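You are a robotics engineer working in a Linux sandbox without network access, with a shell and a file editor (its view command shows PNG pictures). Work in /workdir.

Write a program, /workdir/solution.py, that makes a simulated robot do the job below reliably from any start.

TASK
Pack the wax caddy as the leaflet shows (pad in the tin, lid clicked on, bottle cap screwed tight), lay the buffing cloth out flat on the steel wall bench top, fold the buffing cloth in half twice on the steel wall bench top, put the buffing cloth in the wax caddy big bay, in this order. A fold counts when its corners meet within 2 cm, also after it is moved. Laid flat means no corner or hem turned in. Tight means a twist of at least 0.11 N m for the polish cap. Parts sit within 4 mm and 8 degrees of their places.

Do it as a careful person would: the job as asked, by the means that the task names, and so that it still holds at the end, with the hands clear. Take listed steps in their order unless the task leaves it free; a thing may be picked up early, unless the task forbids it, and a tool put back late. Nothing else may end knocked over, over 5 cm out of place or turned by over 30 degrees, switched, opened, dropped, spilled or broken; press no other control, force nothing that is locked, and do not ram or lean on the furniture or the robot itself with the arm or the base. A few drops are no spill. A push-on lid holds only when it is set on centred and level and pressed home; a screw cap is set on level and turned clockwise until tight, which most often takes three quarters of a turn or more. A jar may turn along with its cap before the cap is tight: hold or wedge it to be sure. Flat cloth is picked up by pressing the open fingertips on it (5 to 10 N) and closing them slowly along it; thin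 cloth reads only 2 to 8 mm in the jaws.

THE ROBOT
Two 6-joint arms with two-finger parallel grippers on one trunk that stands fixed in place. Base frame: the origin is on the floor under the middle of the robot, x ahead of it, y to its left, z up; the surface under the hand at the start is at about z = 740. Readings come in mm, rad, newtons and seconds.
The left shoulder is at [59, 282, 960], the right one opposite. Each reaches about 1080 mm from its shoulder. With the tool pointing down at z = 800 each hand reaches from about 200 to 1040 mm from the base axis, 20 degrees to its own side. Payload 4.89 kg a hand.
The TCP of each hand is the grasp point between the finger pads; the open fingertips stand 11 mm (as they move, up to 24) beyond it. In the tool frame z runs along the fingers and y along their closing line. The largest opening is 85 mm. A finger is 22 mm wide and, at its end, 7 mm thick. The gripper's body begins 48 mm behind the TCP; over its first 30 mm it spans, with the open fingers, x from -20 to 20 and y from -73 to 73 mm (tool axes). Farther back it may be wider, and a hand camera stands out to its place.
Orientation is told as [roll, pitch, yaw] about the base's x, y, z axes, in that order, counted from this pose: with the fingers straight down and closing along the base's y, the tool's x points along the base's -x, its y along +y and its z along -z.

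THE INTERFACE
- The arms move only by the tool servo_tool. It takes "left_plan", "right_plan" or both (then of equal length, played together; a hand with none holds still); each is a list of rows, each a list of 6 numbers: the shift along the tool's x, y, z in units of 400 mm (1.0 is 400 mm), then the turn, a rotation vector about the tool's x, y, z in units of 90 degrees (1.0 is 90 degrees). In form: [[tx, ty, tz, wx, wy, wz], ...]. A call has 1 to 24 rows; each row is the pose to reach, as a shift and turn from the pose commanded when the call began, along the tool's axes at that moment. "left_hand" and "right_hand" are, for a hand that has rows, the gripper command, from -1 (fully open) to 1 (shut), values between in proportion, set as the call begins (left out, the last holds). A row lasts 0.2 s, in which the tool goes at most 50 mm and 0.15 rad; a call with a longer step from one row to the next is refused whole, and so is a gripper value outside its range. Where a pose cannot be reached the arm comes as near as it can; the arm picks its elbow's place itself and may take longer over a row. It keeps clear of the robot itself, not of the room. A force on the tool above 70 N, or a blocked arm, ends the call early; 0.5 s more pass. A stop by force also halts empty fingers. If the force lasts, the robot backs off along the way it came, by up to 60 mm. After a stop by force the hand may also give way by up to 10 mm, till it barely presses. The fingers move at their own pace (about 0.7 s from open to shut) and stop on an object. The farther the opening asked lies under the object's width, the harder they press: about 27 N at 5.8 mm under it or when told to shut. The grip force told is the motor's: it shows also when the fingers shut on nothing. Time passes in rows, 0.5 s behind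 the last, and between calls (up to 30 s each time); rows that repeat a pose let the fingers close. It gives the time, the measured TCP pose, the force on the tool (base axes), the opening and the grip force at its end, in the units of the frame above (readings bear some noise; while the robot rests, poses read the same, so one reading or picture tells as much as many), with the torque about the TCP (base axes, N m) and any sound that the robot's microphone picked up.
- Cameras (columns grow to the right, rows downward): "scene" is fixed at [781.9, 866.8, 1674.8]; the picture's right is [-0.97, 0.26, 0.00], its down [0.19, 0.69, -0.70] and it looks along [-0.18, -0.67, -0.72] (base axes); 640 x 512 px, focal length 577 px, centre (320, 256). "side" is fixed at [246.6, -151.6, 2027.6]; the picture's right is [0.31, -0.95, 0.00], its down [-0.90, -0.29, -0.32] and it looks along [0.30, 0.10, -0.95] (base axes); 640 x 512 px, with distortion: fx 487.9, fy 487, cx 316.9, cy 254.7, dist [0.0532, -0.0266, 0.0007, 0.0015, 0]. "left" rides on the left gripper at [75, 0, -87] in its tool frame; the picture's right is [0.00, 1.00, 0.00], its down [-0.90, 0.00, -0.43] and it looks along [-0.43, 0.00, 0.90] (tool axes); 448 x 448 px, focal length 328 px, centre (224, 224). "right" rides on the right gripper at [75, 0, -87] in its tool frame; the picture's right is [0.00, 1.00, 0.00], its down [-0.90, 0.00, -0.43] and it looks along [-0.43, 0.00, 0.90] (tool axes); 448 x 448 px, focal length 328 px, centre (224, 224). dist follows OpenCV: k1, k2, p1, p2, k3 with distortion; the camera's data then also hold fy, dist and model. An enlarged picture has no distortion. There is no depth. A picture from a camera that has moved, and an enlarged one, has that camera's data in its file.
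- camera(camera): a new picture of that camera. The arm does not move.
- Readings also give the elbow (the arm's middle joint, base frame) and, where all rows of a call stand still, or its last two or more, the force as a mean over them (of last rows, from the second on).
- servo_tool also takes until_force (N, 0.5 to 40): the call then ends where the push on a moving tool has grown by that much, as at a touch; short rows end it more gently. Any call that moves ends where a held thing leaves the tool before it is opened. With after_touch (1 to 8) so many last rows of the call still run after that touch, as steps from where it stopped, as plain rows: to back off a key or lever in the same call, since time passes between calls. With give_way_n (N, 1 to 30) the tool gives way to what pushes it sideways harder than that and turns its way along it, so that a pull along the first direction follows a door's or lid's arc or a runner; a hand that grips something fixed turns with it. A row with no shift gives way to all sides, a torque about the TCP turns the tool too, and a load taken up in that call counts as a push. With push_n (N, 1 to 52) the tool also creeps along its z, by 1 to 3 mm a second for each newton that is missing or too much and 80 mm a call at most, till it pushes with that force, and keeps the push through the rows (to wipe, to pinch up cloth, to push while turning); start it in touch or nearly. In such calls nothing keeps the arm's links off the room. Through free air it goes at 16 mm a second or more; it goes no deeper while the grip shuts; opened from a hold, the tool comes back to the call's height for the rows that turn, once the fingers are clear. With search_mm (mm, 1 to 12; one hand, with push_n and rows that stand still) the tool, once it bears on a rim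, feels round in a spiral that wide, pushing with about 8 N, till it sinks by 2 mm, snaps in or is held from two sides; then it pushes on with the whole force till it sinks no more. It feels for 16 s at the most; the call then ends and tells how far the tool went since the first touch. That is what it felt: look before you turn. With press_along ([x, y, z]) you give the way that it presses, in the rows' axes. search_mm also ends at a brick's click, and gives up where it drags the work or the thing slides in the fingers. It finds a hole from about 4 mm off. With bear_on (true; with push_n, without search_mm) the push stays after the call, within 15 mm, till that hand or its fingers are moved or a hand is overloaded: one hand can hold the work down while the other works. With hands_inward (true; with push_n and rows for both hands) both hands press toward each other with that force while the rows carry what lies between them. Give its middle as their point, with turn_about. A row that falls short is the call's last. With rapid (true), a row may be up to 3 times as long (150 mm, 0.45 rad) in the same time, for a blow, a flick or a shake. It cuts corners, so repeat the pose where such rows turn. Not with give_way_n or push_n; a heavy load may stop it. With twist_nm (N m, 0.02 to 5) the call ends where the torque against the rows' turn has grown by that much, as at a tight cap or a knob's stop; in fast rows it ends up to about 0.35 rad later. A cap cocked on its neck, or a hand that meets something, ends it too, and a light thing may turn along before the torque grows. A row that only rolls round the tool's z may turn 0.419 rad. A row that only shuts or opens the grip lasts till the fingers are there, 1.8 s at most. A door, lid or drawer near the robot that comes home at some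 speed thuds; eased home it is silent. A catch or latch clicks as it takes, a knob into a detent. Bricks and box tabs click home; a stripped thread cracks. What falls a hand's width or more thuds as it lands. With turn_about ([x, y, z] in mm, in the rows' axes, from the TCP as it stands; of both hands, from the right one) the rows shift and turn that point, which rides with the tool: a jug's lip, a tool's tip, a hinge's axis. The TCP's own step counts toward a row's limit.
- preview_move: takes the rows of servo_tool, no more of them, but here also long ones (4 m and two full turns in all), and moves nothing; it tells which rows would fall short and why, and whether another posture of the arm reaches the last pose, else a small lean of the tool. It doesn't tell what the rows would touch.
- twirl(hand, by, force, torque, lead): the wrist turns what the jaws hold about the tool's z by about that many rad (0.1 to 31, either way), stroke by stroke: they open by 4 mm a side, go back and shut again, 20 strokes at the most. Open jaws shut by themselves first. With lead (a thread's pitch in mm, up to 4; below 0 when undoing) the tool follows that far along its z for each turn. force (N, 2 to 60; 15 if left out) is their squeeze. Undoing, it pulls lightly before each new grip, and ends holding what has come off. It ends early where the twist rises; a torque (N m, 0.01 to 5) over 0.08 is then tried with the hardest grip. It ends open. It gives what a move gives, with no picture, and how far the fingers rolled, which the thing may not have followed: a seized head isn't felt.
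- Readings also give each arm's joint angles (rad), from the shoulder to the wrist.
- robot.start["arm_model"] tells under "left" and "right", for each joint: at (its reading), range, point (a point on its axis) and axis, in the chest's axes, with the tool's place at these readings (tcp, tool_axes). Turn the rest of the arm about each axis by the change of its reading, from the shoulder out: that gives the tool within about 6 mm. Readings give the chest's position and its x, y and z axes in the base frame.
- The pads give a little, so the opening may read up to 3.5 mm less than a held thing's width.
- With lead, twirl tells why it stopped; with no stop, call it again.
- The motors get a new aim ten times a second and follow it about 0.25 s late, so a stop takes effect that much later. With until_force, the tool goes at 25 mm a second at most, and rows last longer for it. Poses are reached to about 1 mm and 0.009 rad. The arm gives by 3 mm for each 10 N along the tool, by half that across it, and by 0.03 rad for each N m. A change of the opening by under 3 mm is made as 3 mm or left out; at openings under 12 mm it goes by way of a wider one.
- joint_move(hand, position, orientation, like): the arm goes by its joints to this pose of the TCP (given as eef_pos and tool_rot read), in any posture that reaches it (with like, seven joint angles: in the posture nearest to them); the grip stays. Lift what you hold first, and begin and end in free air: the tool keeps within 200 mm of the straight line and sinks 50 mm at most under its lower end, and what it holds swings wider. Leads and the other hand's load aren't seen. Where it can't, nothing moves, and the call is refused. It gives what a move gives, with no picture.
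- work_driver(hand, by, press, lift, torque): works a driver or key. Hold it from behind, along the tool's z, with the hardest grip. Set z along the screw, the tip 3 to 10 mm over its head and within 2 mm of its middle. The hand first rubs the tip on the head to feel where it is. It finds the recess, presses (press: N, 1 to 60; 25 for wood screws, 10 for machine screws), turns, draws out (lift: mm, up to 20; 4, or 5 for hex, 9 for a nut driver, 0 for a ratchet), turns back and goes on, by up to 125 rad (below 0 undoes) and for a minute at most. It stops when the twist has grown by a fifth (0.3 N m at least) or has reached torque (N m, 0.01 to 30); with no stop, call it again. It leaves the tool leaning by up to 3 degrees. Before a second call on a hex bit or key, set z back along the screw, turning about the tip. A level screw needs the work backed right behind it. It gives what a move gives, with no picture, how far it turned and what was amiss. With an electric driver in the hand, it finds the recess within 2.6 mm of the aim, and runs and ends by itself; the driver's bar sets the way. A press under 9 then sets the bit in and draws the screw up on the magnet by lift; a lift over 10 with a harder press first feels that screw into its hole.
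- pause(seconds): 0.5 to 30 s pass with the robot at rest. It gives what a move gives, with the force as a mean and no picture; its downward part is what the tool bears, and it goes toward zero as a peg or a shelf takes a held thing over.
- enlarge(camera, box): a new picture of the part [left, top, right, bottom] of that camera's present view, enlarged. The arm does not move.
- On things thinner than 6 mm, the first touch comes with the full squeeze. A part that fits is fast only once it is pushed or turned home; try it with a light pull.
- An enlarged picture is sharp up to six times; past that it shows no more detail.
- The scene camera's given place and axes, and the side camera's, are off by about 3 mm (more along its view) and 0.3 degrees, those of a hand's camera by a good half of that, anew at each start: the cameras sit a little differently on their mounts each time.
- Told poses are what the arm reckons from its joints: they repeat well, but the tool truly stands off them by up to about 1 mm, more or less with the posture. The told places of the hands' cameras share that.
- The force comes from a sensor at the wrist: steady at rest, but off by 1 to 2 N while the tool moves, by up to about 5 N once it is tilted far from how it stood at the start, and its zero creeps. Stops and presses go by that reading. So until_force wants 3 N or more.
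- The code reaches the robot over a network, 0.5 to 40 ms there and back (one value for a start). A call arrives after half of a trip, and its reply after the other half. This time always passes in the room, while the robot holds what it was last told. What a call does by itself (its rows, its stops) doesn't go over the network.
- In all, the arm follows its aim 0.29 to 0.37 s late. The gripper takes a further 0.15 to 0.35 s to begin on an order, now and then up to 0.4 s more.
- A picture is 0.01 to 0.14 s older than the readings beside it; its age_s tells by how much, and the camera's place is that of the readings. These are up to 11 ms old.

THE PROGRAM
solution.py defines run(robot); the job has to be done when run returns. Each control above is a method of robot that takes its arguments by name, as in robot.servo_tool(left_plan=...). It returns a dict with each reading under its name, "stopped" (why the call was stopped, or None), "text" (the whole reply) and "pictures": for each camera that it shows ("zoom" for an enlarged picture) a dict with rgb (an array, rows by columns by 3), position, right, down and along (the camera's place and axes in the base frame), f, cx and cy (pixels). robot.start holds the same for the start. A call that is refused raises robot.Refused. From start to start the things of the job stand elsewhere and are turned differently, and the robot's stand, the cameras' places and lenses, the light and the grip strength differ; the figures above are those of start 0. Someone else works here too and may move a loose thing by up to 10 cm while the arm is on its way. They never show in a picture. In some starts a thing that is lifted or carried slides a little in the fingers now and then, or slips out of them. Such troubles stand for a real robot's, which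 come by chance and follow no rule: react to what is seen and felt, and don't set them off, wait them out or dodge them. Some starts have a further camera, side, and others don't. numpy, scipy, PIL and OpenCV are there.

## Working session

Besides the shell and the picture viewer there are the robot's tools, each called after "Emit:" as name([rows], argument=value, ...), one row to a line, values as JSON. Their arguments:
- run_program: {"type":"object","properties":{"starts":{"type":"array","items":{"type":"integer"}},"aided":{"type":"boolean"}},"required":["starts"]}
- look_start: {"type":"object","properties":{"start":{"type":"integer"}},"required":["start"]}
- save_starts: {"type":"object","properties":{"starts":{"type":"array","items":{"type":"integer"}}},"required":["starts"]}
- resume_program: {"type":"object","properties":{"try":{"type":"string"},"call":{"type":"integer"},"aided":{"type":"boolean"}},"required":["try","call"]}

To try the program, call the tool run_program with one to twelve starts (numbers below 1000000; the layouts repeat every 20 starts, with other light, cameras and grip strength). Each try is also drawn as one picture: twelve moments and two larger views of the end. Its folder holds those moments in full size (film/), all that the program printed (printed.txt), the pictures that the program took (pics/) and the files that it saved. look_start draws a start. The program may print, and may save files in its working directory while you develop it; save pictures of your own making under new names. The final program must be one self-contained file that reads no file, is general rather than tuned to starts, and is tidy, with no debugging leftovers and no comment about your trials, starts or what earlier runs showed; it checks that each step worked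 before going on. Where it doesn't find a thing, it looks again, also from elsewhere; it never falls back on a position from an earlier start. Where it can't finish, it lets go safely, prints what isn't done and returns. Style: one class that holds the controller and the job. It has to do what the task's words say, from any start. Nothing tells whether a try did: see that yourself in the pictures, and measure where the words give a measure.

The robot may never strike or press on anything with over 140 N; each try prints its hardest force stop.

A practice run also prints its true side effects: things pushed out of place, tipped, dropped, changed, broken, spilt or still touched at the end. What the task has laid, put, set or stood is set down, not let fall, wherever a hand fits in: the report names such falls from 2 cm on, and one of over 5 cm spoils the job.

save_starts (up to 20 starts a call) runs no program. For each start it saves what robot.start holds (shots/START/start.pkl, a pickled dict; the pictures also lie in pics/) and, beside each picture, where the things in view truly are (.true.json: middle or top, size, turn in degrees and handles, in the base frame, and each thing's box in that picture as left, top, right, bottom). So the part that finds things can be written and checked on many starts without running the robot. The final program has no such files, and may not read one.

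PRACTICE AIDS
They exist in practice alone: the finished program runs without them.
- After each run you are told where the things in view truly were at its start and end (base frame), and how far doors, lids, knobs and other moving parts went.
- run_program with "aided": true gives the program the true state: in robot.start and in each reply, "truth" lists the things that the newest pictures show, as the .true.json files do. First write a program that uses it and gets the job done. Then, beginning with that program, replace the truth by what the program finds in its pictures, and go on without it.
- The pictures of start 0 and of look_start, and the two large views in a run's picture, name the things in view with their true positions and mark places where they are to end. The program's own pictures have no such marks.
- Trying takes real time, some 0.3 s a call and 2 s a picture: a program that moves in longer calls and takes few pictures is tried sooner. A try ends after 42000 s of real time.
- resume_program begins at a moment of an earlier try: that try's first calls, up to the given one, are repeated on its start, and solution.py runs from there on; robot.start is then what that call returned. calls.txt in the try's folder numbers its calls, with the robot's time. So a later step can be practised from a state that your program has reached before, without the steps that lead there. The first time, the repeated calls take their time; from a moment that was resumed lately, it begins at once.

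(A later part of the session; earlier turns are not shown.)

```bash
cd /workdir; cat > show_truth.py <<'E'
import json,glob,pickle
for s in range(20):
    seen={}
    for f in glob.glob(f'shots/{s}/pics/*.true.json'):
        for t in json.load(open(f))['things']: seen[t['name']]=t
    st=pickle.load(open(f'shots/{s}/start.pkl','rb'))
    print('---',s, st['left_eef_pos'],st['right_eef_pos'],st['chest position'] if 'chest position' in st else '', {k:v['position'] for k,v in st['pictures'].items() if k in('scene','side')})
    for n,t in seen.items():
        print('  ',n,{k:v for k,v in t.items() if k not in('name','box','corners')})
E
python3 show_truth.py; python3 -c "
import pickle
st=pickle.load(open('shots/0/start.pkl','rb'))
for k,v in st.items():
    if k!='pictures': print(k,':',v)
print({k:(v if k!='rgb' else v.shape) for k,v in st['pictures']['side'].items()})
import cv2,scipy,numpy;print(cv2.__version__,scipy.__version__,numpy.__version__)
"
```

```text
--- 0 [604.6, 282.2, 993.2] [623.7, -223.0, 1069.5] [-0.0, -0.0, 960.2] {'scene': array([ 781.9,  866.8, 1674.8]), 'side': array([ 246.6, -151.6, 2027.6])}
   paste wax tin {'centre': [597.0, 390.0, 759.0], 'size': [56.0, 56.0, 38.0], 'yaw': 129.0, 'tilt': 0, 'foot_top_z': [740.0, 778.0]}
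   polish bottle {'centre': [530.0, 265.0, 784.0], 'size': [38.0, 38.0, 89.0], 'yaw': 117.0, 'tilt': 0, 'foot_top_z': [740.0, 829.0]}
   detail brush {'centre': [672.0, 163.0, 778.0], 'size': [27.0, 27.0, 76.0], 'yaw': -102.0, 'tilt': 0, 'foot_top_z': [740.0, 816.0]}
   applicator pad {'centre': [622.0, -25.0, 748.0], 'size': [44.0, 44.0, 16.0], 'yaw': 128.0, 'tilt': 0, 'foot_top_z': [740.0, 756.0]}
   wax tin lid {'centre': [555.0, 167.0, 752.0], 'size': [58.0, 58.0, 24.0], 'yaw': 110.0, 'tilt': 0, 'foot_top_z': [740.0, 764.0]}
   polish cap {'centre': [729.0, 4.0, 748.0], 'size': [25.0, 25.0, 17.0], 'yaw': -41.0, 'tilt': 0, 'foot_top_z': [740.0, 757.0]}
   buffing cloth {'centre': [817.0, 313.0, 755.0], 'top_z': 804.0, 'own_corners': [[843.0, 354.0, 741.0], [905.0, 299.0, 758.0], [734.0, 218.0, 742.0], [780.0, 389.0, 741.0]], 'lies_open': 0.3}
   steel wall bench top {'top': [680.0, -45.0, 740.0], 'size': [1190.0, 780.0], 'yaw': -90.0}
   wax caddy big bay {'top': [691.0, -380.0, 744.0], 'size': [212.0, 212.0], 'yaw': -90.0}
   wax caddy {'centre': [730.0, -380.0, 755.0], 'size': [222.0, 300.0, 30.0], 'yaw': -90.0, 'tilt': 0, 'foot_top_z': [740.0, 770.0]}
   leaflet {'centre': [936.0, -19.0, 873.0], 'size': [420.0, 193.0, 265.0], 'yaw': -93.0, 'tilt': 0, 'foot_top_z': [740.0, 1005.0]}
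--- 1 [639.0, 305.0, 1026.0] [635.2, -241.9, 1019.9] [-0.1, -0.0, 960.2] {'scene': array([ 923.8,  869.4, 1624.7]), 'side': array([ 130.4, -153.9, 2019.6])}
   paste wax tin {'centre': [470.0, 152.0, 759.0], 'size': [56.0, 56.0, 38.0], 'yaw': 173.0, 'tilt': 0, 'foot_top_z': [740.0, 778.0]}
   polish bottle {'centre': [583.0, 319.0, 784.0], 'size': [38.0, 38.0, 89.0], 'yaw': 53.0, 'tilt': 0, 'foot_top_z': [740.0, 829.0]}
   detail brush {'centre': [505.0, 300.0, 778.0], 'size': [27.0, 27.0, 76.0], 'yaw': 169.0, 'tilt': 0, 'foot_top_z': [740.0, 816.0]}
   applicator pad {'centre': [590.0, 191.0, 748.0], 'size': [44.0, 44.0, 16.0], 'yaw': -29.0, 'tilt': 0, 'foot_top_z': [740.0, 756.0]}
   wax tin lid {'centre': [423.0, 361.0, 752.0], 'size': [58.0, 58.0, 24.0], 'yaw': -121.0, 'tilt': 0, 'foot_top_z': [740.0, 764.0]}
   polish cap {'centre': [430.0, 280.0, 748.0], 'size': [25.0, 25.0, 17.0], 'yaw': -138.0, 'tilt': 0, 'foot_top_z': [740.0, 757.0]}
   buffing cloth {'centre': [786.0, 321.0, 756.0], 'top_z': 805.0, 'own_corners': [[857.0, 378.0, 741.0], [867.0, 270.0, 757.0], [672.0, 303.0, 741.0], [789.0, 418.0, 741.0]], 'lies_open': 0.31}
   steel wall bench top {'top': [630.0, -45.0, 740.0], 'size': [1190.0, 780.0], 'yaw': -90.0}
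   wax caddy big bay {'top': [641.0, -380.0, 744.0], 'size': [212.0, 212.0], 'yaw': -90.0}
   wax caddy {'centre': [680.0, -380.0, 755.0], 'size': [222.0, 300.0, 30.0], 'yaw': -90.0, 'tilt': 0, 'foot_top_z': [740.0, 770.0]}
   leaflet {'centre': [900.0, -16.0, 873.0], 'size': [420.0, 193.0, 265.0], 'yaw': -89.0, 'tilt': 0, 'foot_top_z': [740.0, 1005.0]}
--- 2 [533.6, 369.1, 1034.8] [618.0, -114.3, 1056.8] [0.0, 0.1, 959.9] {'scene': array([ 941.9,  996.6, 1517.8]), 'side': array([ 337.2,   19.5, 2064.5])}
   paste wax tin {'centre': [665.0, 128.0, 759.0], 'size': [56.0, 56.0, 38.0], 'yaw': -11.0, 'tilt': 0, 'foot_top_z': [740.0, 778.0]}
   polish bottle {'centre': [497.0, 400.0, 784.0], 'size': [38.0, 38.0, 89.0], 'yaw': 56.0, 'tilt': 0, 'foot_top_z': [740.0, 829.0]}
   detail brush {'centre': [474.0, 272.0, 778.0], 'size': [27.0, 27.0, 76.0], 'yaw': 120.0, 'tilt': 0, 'foot_top_z': [740.0, 816.0]}
   applicator pad {'centre': [567.0, -28.0, 748.0], 'size': [44.0, 44.0, 16.0], 'yaw': 129.0, 'tilt': 0, 'foot_top_z': [740.0, 756.0]}
   wax tin lid {'centre': [533.0, 161.0, 752.0], 'size': [58.0, 58.0, 24.0], 'yaw': -38.0, 'tilt': 0, 'foot_top_z': [740.0, 764.0]}
   polish cap {'centre': [607.0, 279.0, 748.0], 'size': [25.0, 25.0, 17.0], 'yaw': -63.0, 'tilt': 0, 'foot_top_z': [740.0, 757.0]}
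   buffing cloth {'centre': [801.0, 382.0, 755.0], 'top_z': 794.0, 'own_corners': [[849.0, 439.0, 741.0], [905.0, 378.0, 760.0], [717.0, 321.0, 742.0], [752.0, 449.0, 741.0]], 'lies_open': 0.3}
   steel wall bench top {'top': [680.0, 5.0, 740.0], 'size': [1190.0, 780.0], 'yaw': -90.0}
   wax caddy big bay {'top': [691.0, -330.0, 744.0], 'size': [212.0, 212.0], 'yaw': -90.0}
   wax caddy {'centre': [730.0, -330.0, 755.0], 'size': [222.0, 300.0, 30.0], 'yaw': -90.0, 'tilt': 0, 'foot_top_z': [740.0, 770.0]}
--- 3 [561.1, 221.2, 1074.5] [567.9, -290.3, 1042.0] [0.1, 0.0, 960.0] {'scene': array([  57.1,  887.9, 1532.7]), 'side': array([ 230.3, -401.8, 2041.9])}
   paste wax tin {'centre': [344.0, -13.0, 759.0], 'size': [56.0, 56.0, 38.0], 'yaw': -151.0, 'tilt': 0, 'foot_top_z': [740.0, 778.0]}
   polish bottle {'centre': [374.0, 242.0, 784.0], 'size': [38.0, 38.0, 89.0], 'yaw': -1.0, 'tilt': 0, 'foot_top_z': [740.0, 829.0]}
   detail brush {'centre': [645.0, 124.0, 778.0], 'size': [27.0, 27.0, 76.0], 'yaw': -98.0, 'tilt': 0, 'foot_top_z': [740.0, 816.0]}
   applicator pad {'centre': [719.0, 142.0, 748.0], 'size': [44.0, 44.0, 16.0], 'yaw': -101.0, 'tilt': 0, 'foot_top_z': [740.0, 756.0]}
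   wax tin lid {'centre': [513.0, -5.0, 752.0], 'size': [58.0, 58.0, 24.0], 'yaw': -98.0, 'tilt': 0, 'foot_top_z': [740.0, 764.0]}
   polish cap {'centre': [614.0, 342.0, 748.0], 'size': [25.0, 25.0, 17.0], 'yaw': 8.0, 'tilt': 0, 'foot_top_z': [740.0, 757.0]}
   buffing cloth {'centre': [750.0, 307.0, 755.0], 'top_z': 797.0, 'own_corners': [[789.0, 347.0, 741.0], [849.0, 297.0, 753.0], [647.0, 235.0, 741.0], [713.0, 393.0, 741.0]], 'lies_open': 0.32}
   steel wall bench top {'top': [630.0, -45.0, 740.0], 'size': [1190.0, 780.0], 'yaw': -90.0}
   wax caddy big bay {'top': [641.0, -380.0, 744.0], 'size': [212.0, 212.0], 'yaw': -90.0}
   wax caddy {'centre': [680.0, -380.0, 755.0], 'size': [222.0, 300.0, 30.0], 'yaw': -90.0, 'tilt': 0, 'foot_top_z': [740.0, 770.0]}
--- 4 [559.8, 265.2, 1057.7] [636.1, -175.6, 1016.5] [-0.1, 0.1, 960.0] {'scene': array([ 783.2,  932.4, 1631.6]), 'side': array([ 207.1, -147.4, 2042.2])}
   paste wax tin {'centre': [478.0, 35.0, 759.0], 'size': [56.0, 56.0, 38.0], 'yaw': 59.0, 'tilt': 0, 'foot_top_z': [740.0, 778.0]}
   polish bottle {'centre': [514.0, 334.0, 784.0], 'size': [38.0, 38.0, 89.0], 'yaw': -104.0, 'tilt': 0, 'foot_top_z': [740.0, 829.0]}
   detail brush {'centre': [409.0, 270.0, 778.0], 'size': [27.0, 27.0, 76.0], 'yaw': 115.0, 'tilt': 0, 'foot_top_z': [740.0, 816.0]}
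   applicator pad {'centre': [410.0, 118.0, 748.0], 'size': [44.0, 44.0, 16.0], 'yaw': 113.0, 'tilt': 0, 'foot_top_z': [740.0, 756.0]}
   wax tin lid {'centre': [658.0, 84.0, 752.0], 'size': [58.0, 58.0, 24.0], 'yaw': -117.0, 'tilt': 0, 'foot_top_z': [740.0, 764.0]}
   polish cap {'centre': [560.0, 126.0, 748.0], 'size': [25.0, 25.0, 17.0], 'yaw': -124.0, 'tilt': 0, 'foot_top_z': [740.0, 757.0]}
   buffing cloth {'centre': [687.0, 382.0, 754.0], 'top_z': 790.0, 'own_corners': [[722.0, 429.0, 741.0], [790.0, 377.0, 753.0], [604.0, 307.0, 741.0], [634.0, 451.0, 741.0]], 'lies_open': 0.33}
   steel wall bench top {'top': [580.0, 5.0, 740.0], 'size': [1190.0, 780.0], 'yaw': -90.0}
   wax caddy big bay {'top': [591.0, -330.0, 744.0], 'size': [212.0, 212.0], 'yaw': -90.0}
   wax caddy {'centre': [630.0, -330.0, 755.0], 'size': [222.0, 300.0, 30.0], 'yaw': -90.0, 'tilt': 0, 'foot_top_z': [740.0, 770.0]}
   leaflet {'centre': [857.0, 51.0, 873.0], 'size': [420.0, 193.0, 265.0], 'yaw': -92.0, 'tilt': 0, 'foot_top_z': [740.0, 1005.0]}
--- 5 [605.1, 360.7, 1021.4] [625.9, -177.6, 1017.6] [0.2, -0.0, 960.1] {'scene': array([ 739. ,  901.4, 1635.3]), 'side': array([ 150.9,  988.7, 1203.3])}
   paste wax tin {'centre': [663.0, 386.0, 759.0], 'size': [56.0, 56.0, 38.0], 'yaw': -168.0, 'tilt': 0, 'foot_top_z': [740.0, 778.0]}
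   polish bottle {'centre': [537.0, 373.0, 784.0], 'size': [38.0, 38.0, 89.0], 'yaw': -19.0, 'tilt': 0, 'foot_top_z': [740.0, 829.0]}
   detail brush {'centre': [593.0, 313.0, 778.0], 'size': [27.0, 27.0, 76.0], 'yaw': -116.0, 'tilt': 0, 'foot_top_z': [740.0, 816.0]}
   applicator pad {'centre': [796.0, -22.0, 748.0], 'size': [44.0, 44.0, 16.0], 'yaw': -65.0, 'tilt': 0, 'foot_top_z': [740.0, 756.0]}
   wax tin lid {'centre': [595.0, 28.0, 752.0], 'size': [58.0, 58.0, 24.0], 'yaw': -163.0, 'tilt': 0, 'foot_top_z': [740.0, 764.0]}
   polish cap {'centre': [459.0, 127.0, 748.0], 'size': [25.0, 25.0, 17.0], 'yaw': 60.0, 'tilt': 0, 'foot_top_z': [740.0, 757.0]}
   buffing cloth {'centre': [824.0, 311.0, 757.0], 'top_z': 807.0, 'own_corners': [[868.0, 378.0, 741.0], [912.0, 295.0, 753.0], [723.0, 238.0, 742.0], [807.0, 396.0, 741.0]], 'lies_open': 0.31}
   steel wall bench top {'top': [680.0, -45.0, 740.0], 'size': [1190.0, 780.0], 'yaw': -90.0}
   wax caddy big bay {'top': [691.0, -380.0, 744.0], 'size': [212.0, 212.0], 'yaw': -90.0}
   wax caddy {'centre': [730.0, -380.0, 755.0], 'size': [222.0, 300.0, 30.0], 'yaw': -90.0, 'tilt': 0, 'foot_top_z': [740.0, 770.0]}
   leaflet {'centre': [953.0, 13.0, 873.0], 'size': [420.0, 193.0, 265.0], 'yaw': -92.0, 'tilt': 0, 'foot_top_z': [740.0, 1005.0]}
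--- 6 [688.7, 347.5, 1018.9] [541.1, -146.3, 1025.9] [-0.1, -0.2, 960.2] {'scene': array([  88.2,  875.2, 1490.8]), 'side': array([ 708.9,  118.4, 2085.4])}
   paste wax tin {'centre': [650.0, -6.0, 759.0], 'size': [56.0, 56.0, 38.0], 'yaw': -145.0, 'tilt': 0, 'foot_top_z': [740.0, 778.0]}
   polish bottle {'centre': [304.0, 206.0, 784.0], 'size': [38.0, 38.0, 89.0], 'yaw': -78.0, 'tilt': 0, 'foot_top_z': [740.0, 829.0]}
   detail brush {'centre': [589.0, 395.0, 778.0], 'size': [27.0, 27.0, 76.0], 'yaw': 1.0, 'tilt': 0, 'foot_top_z': [740.0, 816.0]}
   applicator pad {'centre': [488.0, 105.0, 748.0], 'size': [44.0, 44.0, 16.0], 'yaw': -40.0, 'tilt': 0, 'foot_top_z': [740.0, 756.0]}
   wax tin lid {'centre': [442.0, 279.0, 752.0], 'size': [58.0, 58.0, 24.0], 'yaw': -15.0, 'tilt': 0, 'foot_top_z': [740.0, 764.0]}
   polish cap {'centre': [374.0, 361.0, 748.0], 'size': [25.0, 25.0, 17.0], 'yaw': -137.0, 'tilt': 0, 'foot_top_z': [740.0, 757.0]}
   buffing cloth {'centre': [724.0, 301.0, 754.0], 'top_z': 795.0, 'own_corners': [[763.0, 344.0, 741.0], [825.0, 285.0, 763.0], [630.0, 220.0, 742.0], [684.0, 373.0, 741.0]], 'lies_open': 0.31}
   steel wall bench top {'top': [580.0, -45.0, 740.0], 'size': [1190.0, 780.0], 'yaw': -90.0}
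   wax caddy big bay {'top': [591.0, -380.0, 744.0], 'size': [212.0, 212.0], 'yaw': -90.0}
   wax caddy {'centre': [630.0, -380.0, 755.0], 'size': [222.0, 300.0, 30.0], 'yaw': -90.0, 'tilt': 0, 'foot_top_z': [740.0, 770.0]}
   leaflet {'centre': [871.0, -34.0, 873.0], 'size': [420.0, 193.0, 265.0], 'yaw': -91.0, 'tilt': 0, 'foot_top_z': [740.0, 1005.0]}
--- 7 [612.0, 288.7, 1082.9] [528.5, -188.1, 1058.2] [-0.0, -0.1, 960.0] {'scene': array([ 333.7, -110. , 2044.7]), 'side': array([1022.1,  -83.2, 2067.8])}
   paste wax tin {'centre': [640.0, -124.0, 759.0], 'size': [56.0, 56.0, 38.0], 'yaw': -176.0, 'tilt': 0, 'foot_top_z': [740.0, 778.0]}
   polish bottle {'centre': [434.0, 161.0, 784.0], 'size': [38.0, 38.0, 89.0], 'yaw': 38.0, 'tilt': 0, 'foot_top_z': [740.0, 829.0]}
   detail brush {'centre': [603.0, 236.0, 778.0], 'size': [27.0, 27.0, 76.0], 'yaw': -127.0, 'tilt': 0, 'foot_top_z': [740.0, 816.0]}
   applicator pad {'centre': [781.0, 42.0, 748.0], 'size': [44.0, 44.0, 16.0], 'yaw': -166.0, 'tilt': 0, 'foot_top_z': [740.0, 756.0]}
   wax tin lid {'centre': [576.0, 116.0, 752.0], 'size': [58.0, 58.0, 24.0], 'yaw': 156.0, 'tilt': 0, 'foot_top_z': [740.0, 764.0]}
   polish cap {'centre': [687.0, 273.0, 748.0], 'size': [25.0, 25.0, 17.0], 'yaw': 59.0, 'tilt': 0, 'foot_top_z': [740.0, 757.0]}
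   buffing cloth {'centre': [803.0, 330.0, 756.0], 'top_z': 800.0, 'own_corners': [[896.0, 383.0, 741.0], [886.0, 275.0, 755.0], [696.0, 309.0, 742.0], [802.0, 412.0, 741.0]], 'lies_open': 0.31}
   steel wall bench top {'top': [730.0, -95.0, 740.0], 'size': [1190.0, 780.0], 'yaw': -90.0}
   wax caddy big bay {'top': [741.0, -430.0, 744.0], 'size': [212.0, 212.0], 'yaw': -90.0}
--- 8 [470.9, 438.0, 1085.1] [559.4, -39.6, 1007.7] [0.0, 0.1, 960.2] {'scene': array([ 782.1, 1207.6, 1924.8]), 'side': array([-129.3,  921.3, 1385.9])}
   paste wax tin {'centre': [433.0, 392.0, 759.0], 'size': [56.0, 56.0, 38.0], 'yaw': -81.0, 'tilt': 0, 'foot_top_z': [740.0, 778.0]}
   polish bottle {'centre': [491.0, 96.0, 784.0], 'size': [38.0, 38.0, 89.0], 'yaw': 167.0, 'tilt': 0, 'foot_top_z': [740.0, 829.0]}
   detail brush {'centre': [313.0, 238.0, 778.0], 'size': [27.0, 27.0, 76.0], 'yaw': 140.0, 'tilt': 0, 'foot_top_z': [740.0, 816.0]}
   applicator pad {'centre': [411.0, 183.0, 748.0], 'size': [44.0, 44.0, 16.0], 'yaw': 99.0, 'tilt': 0, 'foot_top_z': [740.0, 756.0]}
   wax tin lid {'centre': [619.0, 190.0, 752.0], 'size': [58.0, 58.0, 24.0], 'yaw': -25.0, 'tilt': 0, 'foot_top_z': [740.0, 764.0]}
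   polish cap {'centre': [449.0, 531.0, 748.0], 'size': [25.0, 25.0, 17.0], 'yaw': 170.0, 'tilt': 0, 'foot_top_z': [740.0, 757.0]}
   buffing cloth {'centre': [703.0, 472.0, 756.0], 'top_z': 804.0, 'own_corners': [[739.0, 510.0, 741.0], [790.0, 442.0, 757.0], [600.0, 416.0, 741.0], [704.0, 565.0, 741.0]], 'lies_open': 0.31}
   steel wall bench top {'top': [580.0, 55.0, 740.0], 'size': [1190.0, 780.0], 'yaw': -90.0}
   wax caddy big bay {'top': [591.0, -280.0, 744.0], 'size': [212.0, 212.0], 'yaw': -90.0}
   leaflet {'centre': [828.0, 82.0, 873.0], 'size': [420.0, 193.0, 265.0], 'yaw': -85.0, 'tilt': 0, 'foot_top_z': [740.0, 1005.0]}
   wax caddy {'centre': [630.0, -280.0, 755.0], 'size': [222.0, 300.0, 30.0], 'yaw': -90.0, 'tilt': 0, 'foot_top_z': [740.0, 770.0]}
--- 9 [534.3, 169.7, 980.9] [594.6, -233.6, 992.5] [0.0, 0.1, 959.9] {'scene': array([ 873. ,  547.1, 1908.9]), 'side': array([  93.3,  924.9, 1400.2])}
   paste wax tin {'centre': [349.0, 9.0, 759.0], 'size': [56.0, 56.0, 38.0], 'yaw': -133.0, 'tilt': 0, 'foot_top_z': [740.0, 778.0]}
   polish bottle {'centre': [599.0, 415.0, 784.0], 'size': [38.0, 38.0, 89.0], 'yaw': -73.0, 'tilt': 0, 'foot_top_z': [740.0, 829.0]}
   detail brush {'centre': [533.0, 104.0, 778.0], 'size': [27.0, 27.0, 76.0], 'yaw': 96.0, 'tilt': 0, 'foot_top_z': [740.0, 816.0]}
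   applicator pad {'centre': [615.0, 2.0, 748.0], 'size': [44.0, 44.0, 16.0], 'yaw': 41.0, 'tilt': 0, 'foot_top_z': [740.0, 756.0]}
   wax tin lid {'centre': [465.0, -93.0, 752.0], 'size': [58.0, 58.0, 24.0], 'yaw': 160.0, 'tilt': 0, 'foot_top_z': [740.0, 764.0]}
   polish cap {'centre': [410.0, 306.0, 748.0], 'size': [25.0, 25.0, 17.0], 'yaw': 168.0, 'tilt': 0, 'foot_top_z': [740.0, 757.0]}
   buffing cloth {'centre': [750.0, 256.0, 756.0], 'top_z': 804.0, 'own_corners': [[792.0, 294.0, 741.0], [835.0, 230.0, 764.0], [659.0, 217.0, 742.0], [714.0, 344.0, 741.0]], 'lies_open': 0.3}
   steel wall bench top {'top': [630.0, -95.0, 740.0], 'size': [1190.0, 780.0], 'yaw': -90.0}
< truncated lines 114-147 >
... 'size': [25.0, 25.0, 17.0], 'yaw': -83.0, 'tilt': 0, 'foot_top_z': [740.0, 757.0]}
   buffing cloth {'centre': [779.0, 271.0, 755.0], 'top_z': 788.0, 'own_corners': [[820.0, 312.0, 741.0], [888.0, 264.0, 761.0], [696.0, 204.0, 742.0], [711.0, 327.0, 741.0]], 'lies_open': 0.3}
   steel wall bench top {'top': [680.0, -95.0, 740.0], 'size': [1190.0, 780.0], 'yaw': -90.0}
   wax caddy big bay {'top': [691.0, -430.0, 744.0], 'size': [212.0, 212.0], 'yaw': -90.0}
   wax caddy {'centre': [730.0, -430.0, 755.0], 'size': [222.0, 300.0, 30.0], 'yaw': -90.0, 'tilt': 0, 'foot_top_z': [740.0, 770.0]}
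   leaflet {'centre': [909.0, -89.0, 873.0], 'size': [420.0, 193.0, 265.0], 'yaw': -89.0, 'tilt': 0, 'foot_top_z': [740.0, 1005.0]}
--- 13 [647.1, 278.5, 982.9] [622.4, -235.5, 1017.2] [0.0, -0.0, 960.0] {'scene': array([ 111.9, 1093.9, 1837.7]), 'side': array([-224.6, 1608.1, 1508.4])}
   paste wax tin {'centre': [456.0, -11.0, 759.0], 'size': [56.0, 56.0, 38.0], 'yaw': -91.0, 'tilt': 0, 'foot_top_z': [740.0, 778.0]}
   polish bottle {'centre': [615.0, 4.0, 784.0], 'size': [38.0, 38.0, 89.0], 'yaw': -109.0, 'tilt': 0, 'foot_top_z': [740.0, 829.0]}
   detail brush {'centre': [616.0, 484.0, 778.0], 'size': [27.0, 27.0, 76.0], 'yaw': 80.0, 'tilt': 0, 'foot_top_z': [740.0, 816.0]}
   applicator pad {'centre': [602.0, 265.0, 748.0], 'size': [44.0, 44.0, 16.0], 'yaw': -20.0, 'tilt': 0, 'foot_top_z': [740.0, 756.0]}
   wax tin lid {'centre': [512.0, 79.0, 752.0], 'size': [58.0, 58.0, 24.0], 'yaw': 156.0, 'tilt': 0, 'foot_top_z': [740.0, 764.0]}
   polish cap {'centre': [733.0, 83.0, 748.0], 'size': [25.0, 25.0, 17.0], 'yaw': 71.0, 'tilt': 0, 'foot_top_z': [740.0, 757.0]}
   buffing cloth {'centre': [810.0, 313.0, 755.0], 'top_z': 806.0, 'own_corners': [[852.0, 398.0, 741.0], [908.0, 325.0, 759.0], [739.0, 238.0, 741.0], [780.0, 383.0, 742.0]], 'lies_open': 0.3}
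   steel wall bench top {'top': [680.0, -45.0, 740.0], 'size': [1190.0, 780.0], 'yaw': -90.0}
   wax caddy big bay {'top': [691.0, -380.0, 744.0], 'size': [212.0, 212.0], 'yaw': -90.0}
   wax caddy {'centre': [730.0, -380.0, 755.0], 'size': [222.0, 300.0, 30.0], 'yaw': -90.0, 'tilt': 0, 'foot_top_z': [740.0, 770.0]}
   leaflet {'centre': [934.0, -34.0, 873.0], 'size': [420.0, 193.0, 265.0], 'yaw': -92.0, 'tilt': 0, 'foot_top_z': [740.0, 1005.0]}
--- 14 [518.2, 329.2, 1048.1] [639.8, -213.7, 1015.1] [-0.2, -0.0, 960.0] {'scene': array([ 630.4,  863.2, 1677. ]), 'side': array([-126.1,  788.3, 1384.4])}
   paste wax tin {'centre': [572.0, 426.0, 759.0], 'size': [56.0, 56.0, 38.0], 'yaw': -66.0, 'tilt': 0, 'foot_top_z': [740.0, 778.0]}
   polish bottle {'centre': [370.0, 212.0, 784.0], 'size': [38.0, 38.0, 89.0], 'yaw': 7.0, 'tilt': 0, 'foot_top_z': [740.0, 829.0]}
   detail brush {'centre': [482.0, 69.0, 778.0], 'size': [27.0, 27.0, 76.0], 'yaw': 33.0, 'tilt': 0, 'foot_top_z': [740.0, 816.0]}
   applicator pad {'centre': [529.0, 209.0, 748.0], 'size': [44.0, 44.0, 16.0], 'yaw': -164.0, 'tilt': 0, 'foot_top_z': [740.0, 756.0]}
   wax tin lid {'centre': [528.0, -43.0, 752.0], 'size': [58.0, 58.0, 24.0], 'yaw': 34.0, 'tilt': 0, 'foot_top_z': [740.0, 764.0]}
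   polish cap {'centre': [417.0, 120.0, 748.0], 'size': [25.0, 25.0, 17.0], 'yaw': -172.0, 'tilt': 0, 'foot_top_z': [740.0, 757.0]}
   buffing cloth {'centre': [697.0, 314.0, 754.0], 'top_z': 805.0, 'own_corners': [[730.0, 356.0, 741.0], [790.0, 302.0, 760.0], [607.0, 227.0, 741.0], [675.0, 401.0, 741.0]], 'lies_open': 0.32}
   steel wall bench top {'top': [580.0, -45.0, 740.0], 'size': [1190.0, 780.0], 'yaw': -90.0}
   wax caddy big bay {'top': [591.0, -380.0, 744.0], 'size': [212.0, 212.0], 'yaw': -90.0}
   leaflet {'centre': [782.0, -27.0, 873.0], 'size': [420.0, 193.0, 265.0], 'yaw': -90.0, 'tilt': 0, 'foot_top_z': [740.0, 1005.0]}
   wax caddy {'centre': [630.0, -380.0, 755.0], 'size': [222.0, 300.0, 30.0], 'yaw': -90.0, 'tilt': 0, 'foot_top_z': [740.0, 770.0]}
--- 15 [695.4, 331.2, 986.3] [623.5, -317.6, 1053.5] [0.1, 0.0, 960.0] {'scene': array([ -23.2,  790. , 1523.4]), 'side': array([ 260.4,   -6. , 2104.6])}
   paste wax tin {'centre': [357.0, 237.0, 759.0], 'size': [56.0, 56.0, 38.0], 'yaw': 71.0, 'tilt': 0, 'foot_top_z': [740.0, 778.0]}
   polish bottle {'centre': [529.0, -103.0, 784.0], 'size': [38.0, 38.0, 89.0], 'yaw': 155.0, 'tilt': 0, 'foot_top_z': [740.0, 829.0]}
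   detail brush {'centre': [600.0, 249.0, 778.0], 'size': [27.0, 27.0, 76.0], 'yaw': -139.0, 'tilt': 0, 'foot_top_z': [740.0, 816.0]}
   applicator pad {'centre': [598.0, -201.0, 748.0], 'size': [44.0, 44.0, 16.0], 'yaw': -73.0, 'tilt': 0, 'foot_top_z': [740.0, 756.0]}
   wax tin lid {'centre': [634.0, 73.0, 752.0], 'size': [58.0, 58.0, 24.0], 'yaw': -75.0, 'tilt': 0, 'foot_top_z': [740.0, 764.0]}
   polish cap {'centre': [471.0, 186.0, 748.0], 'size': [25.0, 25.0, 17.0], 'yaw': 110.0, 'tilt': 0, 'foot_top_z': [740.0, 757.0]}
   buffing cloth {'centre': [832.0, 261.0, 754.0], 'top_z': 794.0, 'own_corners': [[864.0, 307.0, 741.0], [932.0, 271.0, 755.0], [759.0, 172.0, 742.0], [762.0, 339.0, 741.0]], 'lies_open': 0.34}
   steel wall bench top {'top': [680.0, -95.0, 740.0], 'size': [1190.0, 780.0], 'yaw': -90.0}
   wax caddy big bay {'top': [691.0, -430.0, 744.0], 'size': [212.0, 212.0], 'yaw': -90.0}
   wax caddy {'centre': [730.0, -430.0, 755.0], 'size': [222.0, 300.0, 30.0], 'yaw': -90.0, 'tilt': 0, 'foot_top_z': [740.0, 770.0]}
--- 16 [561.5, 343.4, 997.9] [581.5, -116.2, 1074.6] [0.1, 0.1, 959.8] {'scene': array([  23.5, -517.6, 1853.4]), 'side': array([ -50.5,   97.2, 2337.5])}
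   paste wax tin {'centre': [390.0, 90.0, 759.0], 'size': [56.0, 56.0, 38.0], 'yaw': -141.0, 'tilt': 0, 'foot_top_z': [740.0, 778.0]}
   polish bottle {'centre': [397.0, 353.0, 784.0], 'size': [38.0, 38.0, 89.0], 'yaw': -170.0, 'tilt': 0, 'foot_top_z': [740.0, 829.0]}
   detail brush {'centre': [406.0, 175.0, 778.0], 'size': [27.0, 27.0, 76.0], 'yaw': -149.0, 'tilt': 0, 'foot_top_z': [740.0, 816.0]}
   applicator pad {'centre': [581.0, 107.0, 748.0], 'size': [44.0, 44.0, 16.0], 'yaw': -98.0, 'tilt': 0, 'foot_top_z': [740.0, 756.0]}
   wax tin lid {'centre': [497.0, 33.0, 752.0], 'size': [58.0, 58.0, 24.0], 'yaw': 34.0, 'tilt': 0, 'foot_top_z': [740.0, 764.0]}
   polish cap {'centre': [483.0, 145.0, 748.0], 'size': [25.0, 25.0, 17.0], 'yaw': -101.0, 'tilt': 0, 'foot_top_z': [740.0, 757.0]}
   buffing cloth {'centre': [722.0, 420.0, 756.0], 'top_z': 802.0, 'own_corners': [[801.0, 490.0, 741.0], [815.0, 385.0, 758.0], [606.0, 362.0, 741.0], [727.0, 507.0, 741.0]], 'lies_open': 0.31}
   steel wall bench top {'top': [580.0, 5.0, 740.0], 'size': [1190.0, 780.0], 'yaw': -90.0}
   wax caddy big bay {'top': [591.0, -330.0, 744.0], 'size': [212.0, 212.0], 'yaw': -90.0}
   leaflet {'centre': [805.0, 26.0, 873.0], 'size': [420.0, 193.0, 265.0], 'yaw': -92.0, 'tilt': 0, 'foot_top_z': [740.0, 1005.0]}
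   wax caddy {'centre': [630.0, -330.0, 755.0], 'size': [222.0, 300.0, 30.0], 'yaw': -90.0, 'tilt': 0, 'foot_top_z': [740.0, 770.0]}
--- 17 [624.6, 312.9, 1049.4] [507.7, -237.6, 1055.7] [0.0, 0.0, 960.1] {'scene': array([ 867.2, -681.8, 1895. ]), 'side': array([-180.4,  846.2, 1365.9])}
   paste wax tin {'centre': [315.0, 226.0, 759.0], 'size': [56.0, 56.0, 38.0], 'yaw': -13.0, 'tilt': 0, 'foot_top_z': [740.0, 778.0]}
   polish bottle {'centre': [381.0, 89.0, 784.0], 'size': [38.0, 38.0, 89.0], 'yaw': -30.0, 'tilt': 0, 'foot_top_z': [740.0, 829.0]}
   detail brush {'centre': [553.0, -55.0, 778.0], 'size': [27.0, 27.0, 76.0], 'yaw': 151.0, 'tilt': 0, 'foot_top_z': [740.0, 816.0]}
   applicator pad {'centre': [484.0, 33.0, 748.0], 'size': [44.0, 44.0, 16.0], 'yaw': 39.0, 'tilt': 0, 'foot_top_z': [740.0, 756.0]}
   wax tin lid {'centre': [482.0, 159.0, 752.0], 'size': [58.0, 58.0, 24.0], 'yaw': 117.0, 'tilt': 0, 'foot_top_z': [740.0, 764.0]}
   polish cap {'centre': [477.0, 271.0, 748.0], 'size': [25.0, 25.0, 17.0], 'yaw': -117.0, 'tilt': 0, 'foot_top_z': [740.0, 757.0]}
   buffing cloth {'centre': [750.0, 304.0, 754.0], 'top_z': 801.0, 'own_corners': [[784.0, 355.0, 741.0], [851.0, 304.0, 755.0], [657.0, 223.0, 741.0], [699.0, 378.0, 741.0]], 'lies_open': 0.31}
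   steel wall bench top {'top': [580.0, -45.0, 740.0], 'size': [1190.0, 780.0], 'yaw': -90.0}
   wax caddy big bay {'top': [591.0, -380.0, 744.0], 'size': [212.0, 212.0], 'yaw': -90.0}
   wax caddy {'centre': [630.0, -380.0, 755.0], 'size': [222.0, 300.0, 30.0], 'yaw': -90.0, 'tilt': 0, 'foot_top_z': [740.0, 770.0]}
   leaflet {'centre': [859.0, 15.0, 873.0], 'size': [420.0, 193.0, 265.0], 'yaw': -95.0, 'tilt': 0, 'foot_top_z': [740.0, 1005.0]}
--- 18 [487.0, 362.9, 1036.0] [531.7, -177.7, 1020.5] [-0.2, -0.0, 960.1] {'scene': array([  67.3,   36.3, 2045.8]), 'side': array([ 683.8,   -6.5, 2122.7])}
   paste wax tin {'centre': [320.0, 237.0, 759.0], 'size': [56.0, 56.0, 38.0], 'yaw': 85.0, 'tilt': 0, 'foot_top_z': [740.0, 778.0]}
   polish bottle {'centre': [487.0, 449.0, 784.0], 'size': [38.0, 38.0, 89.0], 'yaw': -90.0, 'tilt': 0, 'foot_top_z': [740.0, 829.0]}
   detail brush {'centre': [359.0, 311.0, 778.0], 'size': [27.0, 27.0, 76.0], 'yaw': 103.0, 'tilt': 0, 'foot_top_z': [740.0, 816.0]}
   applicator pad {'centre': [695.0, 40.0, 748.0], 'size': [44.0, 44.0, 16.0], 'yaw': -94.0, 'tilt': 0, 'foot_top_z': [740.0, 756.0]}
   wax tin lid {'centre': [352.0, -2.0, 752.0], 'size': [58.0, 58.0, 24.0], 'yaw': -88.0, 'tilt': 0, 'foot_top_z': [740.0, 764.0]}
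   polish cap {'centre': [461.0, -25.0, 748.0], 'size': [25.0, 25.0, 17.0], 'yaw': 28.0, 'tilt': 0, 'foot_top_z': [740.0, 757.0]}
   buffing cloth {'centre': [647.0, 357.0, 755.0], 'top_z': 794.0, 'own_corners': [[679.0, 415.0, 741.0], [747.0, 368.0, 759.0], [571.0, 273.0, 741.0], [628.0, 433.0, 748.0]], 'lies_open': 0.31}
   steel wall bench top {'top': [580.0, 5.0, 740.0], 'size': [1190.0, 780.0], 'yaw': -90.0}
   wax caddy big bay {'top': [591.0, -330.0, 744.0], 'size': [212.0, 212.0], 'yaw': -90.0}
   wax caddy {'centre': [630.0, -330.0, 755.0], 'size': [222.0, 300.0, 30.0], 'yaw': -90.0, 'tilt': 0, 'foot_top_z': [740.0, 770.0]}
--- 19 [547.5, 305.2, 1016.5] [609.7, -250.3, 1072.4] [0.1, 0.0, 959.9] {'scene': array([ 764.8,  668.9, 1856.4]), 'side': array([ 160.4,   51.7, 2046.7])}
   paste wax tin {'centre': [517.0, 154.0, 759.0], 'size': [56.0, 56.0, 38.0], 'yaw': 170.0, 'tilt': 0, 'foot_top_z': [740.0, 778.0]}
   polish bottle {'centre': [335.0, 163.0, 784.0], 'size': [38.0, 38.0, 89.0], 'yaw': 176.0, 'tilt': 0, 'foot_top_z': [740.0, 829.0]}
   detail brush {'centre': [423.0, 234.0, 778.0], 'size': [27.0, 27.0, 76.0], 'yaw': 117.0, 'tilt': 0, 'foot_top_z': [740.0, 816.0]}
   applicator pad {'centre': [672.0, 44.0, 748.0], 'size': [44.0, 44.0, 16.0], 'yaw': -36.0, 'tilt': 0, 'foot_top_z': [740.0, 756.0]}
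   wax tin lid {'centre': [581.0, -56.0, 752.0], 'size': [58.0, 58.0, 24.0], 'yaw': 124.0, 'tilt': 0, 'foot_top_z': [740.0, 764.0]}
   polish cap {'centre': [535.0, 450.0, 748.0], 'size': [25.0, 25.0, 17.0], 'yaw': -15.0, 'tilt': 0, 'foot_top_z': [740.0, 757.0]}
   buffing cloth {'centre': [708.0, 355.0, 755.0], 'top_z': 807.0, 'own_corners': [[755.0, 401.0, 741.0], [800.0, 330.0, 763.0], [601.0, 277.0, 741.0], [707.0, 441.0, 741.0]], 'lies_open': 0.31}
   steel wall bench top {'top': [580.0, -45.0, 740.0], 'size': [1190.0, 780.0], 'yaw': -90.0}
   wax caddy big bay {'top': [591.0, -380.0, 744.0], 'size': [212.0, 212.0], 'yaw': -90.0}
   wax caddy {'centre': [630.0, -380.0, 755.0], 'size': [222.0, 300.0, 30.0], 'yaw': -90.0, 'tilt': 0, 'foot_top_z': [740.0, 770.0]}
   leaflet {'centre': [838.0, 11.0, 873.0], 'size': [420.0, 193.0, 265.0], 'yaw': -95.0, 'tilt': 0, 'foot_top_z': [740.0, 1005.0]}
stopped : None
text : t: 0.0
left_eef_pos: [604.6, 282.2, 993.2]
left_tool_rot: [0.0, 0.0, 0.0]
left_contact_force: [0.0, 0.0, 0.0]
left_wrist_torque: [0.0, 0.0, 0.0]
left_opening: 85.3
left_grip_force: 0.0
left_joint angles: [0.007, 0.19, 0.0, 1.752, 1.941, 1.571, 0.007]
left_elbow: [140.0, 412.0, 1377.0]
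right_eef_pos: [623.7, -223.0, 1069.5]
right_tool_rot: [0.0, -0.002, 0.0]
right_contact_force: [0.0, 0.0, 0.0]
right_wrist_torque: [0.0, 0.0, 0.0]
right_opening: 85.3
right_grip_force: 0.0
right_joint angles: [0.11, 0.225, 0.0, 1.506, 1.733, 1.571, 0.11]
right_elbow: [152.9, -403.0, 1374.0]
chest position: [-0.0, -0.0, 960.2]
chest axes: [[1.0, -0.0002, 0.0], [0.0002, 1.0, 0.0], [0.0, 0.0, 1.0]]
t : 0.0
left_eef_pos : [604.6, 282.2, 993.2]
left_tool_rot : [0.0, 0.0, 0.0]
left_contact_force : [0.0, 0.0, 0.0]
left_wrist_torque : [0.0, 0.0, 0.0]
left_opening : 85.3
left_grip_force : 0.0
left_joint angles : [0.007, 0.19, 0.0, 1.752, 1.941, 1.571, 0.007]
left_elbow : [140.0, 412.0, 1377.0]
right_eef_pos : [623.7, -223.0, 1069.5]
right_tool_rot : [0.0, -0.002, 0.0]
right_contact_force : [0.0, 0.0, 0.0]
right_wrist_torque : [0.0, 0.0, 0.0]
right_opening : 85.3
right_grip_force : 0.0
right_joint angles : [0.11, 0.225, 0.0, 1.506, 1.733, 1.571, 0.11]
right_elbow : [152.9, -403.0, 1374.0]
chest position : [-0.0, -0.0, 960.2]
chest axes : [[1.0, -0.0002, 0.0], [0.0002, 1.0, 0.0], [0.0, 0.0, 1.0]]
arm_model : {'left': {'at': [0.00663, 0.18972, 0.0, 1.75179, 1.94133, 1.57045, 0.00681], 'range': [[-2.96706, 2.96706], [-1.65806, 1.95477], [0.0, 0.0], [0.03491, 2.86234], [-1.15192, 4.76475], [-2.96706, 2.96706], [-3.05433, 3.05433]], 'point': [[60.0, 420.0, 0.0], [59.1, 282.0, 0.0], [59.1, 282.0, 0.0], [140.1, 412.5, 417.4], [505.5, 410.0, 275.4], [504.6, 283.0, 275.4], [604.6, 282.3, 175.4]], 'axis': [[0.0, 0.0, -1.0], [0.0067, 1.0, 0.0], [0.0, 0.0, 0.0], [0.0067, 1.0, 0.0], [-0.0067, -1.0, 0.0], [1.0, -0.0067, -0.0001], [0.0001, 0.0003, 1.0]], 'slides': [False, False, False, False, False, False, False], 'tcp': [604.6, 282.3, 33.3], 'tool_axes': [[-1.0, -0.0001, 0.0001], [-0.0001, 1.0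, -0.0003], [-0.0001, -0.0003, -1.0]]}, 'right': {'at': [0.1103, 0.22497, 0.0, 1.50692, 1.73329, 1.57132, 0.11065], 'range': [[-2.96706, 2.96706], [-1.65806, 1.95477], [0.0, 0.0], [0.03491, 2.86234], [-1.15192, 4.76475], [-2.96706, 2.96706], [-3.05433, 3.05433]], 'point': [[60.0, -420.0, 0.0], [44.8, -282.8, 0.0], [44.8, -282.8, 0.0], [153.5, -402.6, 414.3], [538.0, -360.0, 351.4], [524.1, -233.8, 351.4], [623.6, -222.8, 251.5]], 'axis': [[0.0, 0.0, 1.0], [-0.1101, 0.9939, 0.0], [0.0, 0.0, 0.0], [-0.1101, 0.9939, 0.0], [0.1101, -0.9939, 0.0], [-0.9939, -0.1101, -0.0012], [0.0013, -0.0004, -1.0]], 'slides': [False, False, False, False, False, False, False], 'tcp': [623.8, -222.8, 109.4], 'tool_axes': [[-1.0, 0.0004, -0.0013], [0.0004, 1.0, -0.0004], [0.0013, -0.0004, -1.0]]}}
{'position': array([ 246.6, -151.6, 2027.6]), 'right': array([ 0.3079, -0.9514,  0.    ]), 'down': array([-0.9028, -0.2922, -0.3156]), 'along': array([ 0.3003,  0.0972, -0.9489]), 'f': 487.9, 'cx': 316.9, 'cy': 254.7, 'fy': 487.0, 'dist': array([ 0.0532, -0.0266,  0.0007,  0.0015,  0.    ]), 'model': 'radial', 'age_s': 0.024, 'rgb': (512, 640, 3)}
4.12.0 1.16.1 2.3.5
```

```bash
cd /workdir; cat > montage.py <<'E'
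import sys,cv2,numpy as np
def montage(files,out,cols,w=None,labels=None):
    ims=[cv2.imread(f) if isinstance(f,str) else f for f in files]
    if w: ims=[cv2.resize(i,(w,int(i.shape[0]*w/i.shape[1])),interpolation=cv2.INTER_AREA if w<i.shape[1] else cv2.INTER_CUBIC) for i in ims]
    H=max(i.shape[0] for i in ims);W=max(i.shape[1] for i in ims)
    rows=(len(ims)+cols-1)//cols
    M=np.zeros((rows*H,cols*W,3),np.uint8)
    for k,i in enumerate(ims):
        r,c=divmod(k,cols); M[r*H:r*H+i.shape[0],c*W:c*W+i.shape[1]]=i
        l=labels[k] if labels else (files[k].split('/')[-1] if isinstance(files[k],str) else str(k))
        cv2.putText(M,str(l),(c*W+4,r*H+16),0,0.5,(0,0,0),3);cv2.putText(M,str(l),(c*W+4,r*H+16),0,0.5,(0,255,255),1)
    cv2.imwrite(out,M)
if __name__=='__main__':
    montage(sys.argv[4:],sys.argv[1],int(sys.argv[2]),int(sys.argv[3]) or None)
E
mkdir -p v; python3 -c "
from montage import montage
montage([f'shots/{s}/pics/000_scene.png' for s in range(20)],'v/scenes.png',5,400,list(range(20)))
montage([f'shots/{s}/pics/000_left.png' for s in range(20)],'v/lefts.png',5,380,list(range(20)))
montage([f'shots/{s}/pics/000_right.png' for s in range(20)],'v/rights.png',5,380,list(range(20)))
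"
```

```text
(no output)
```

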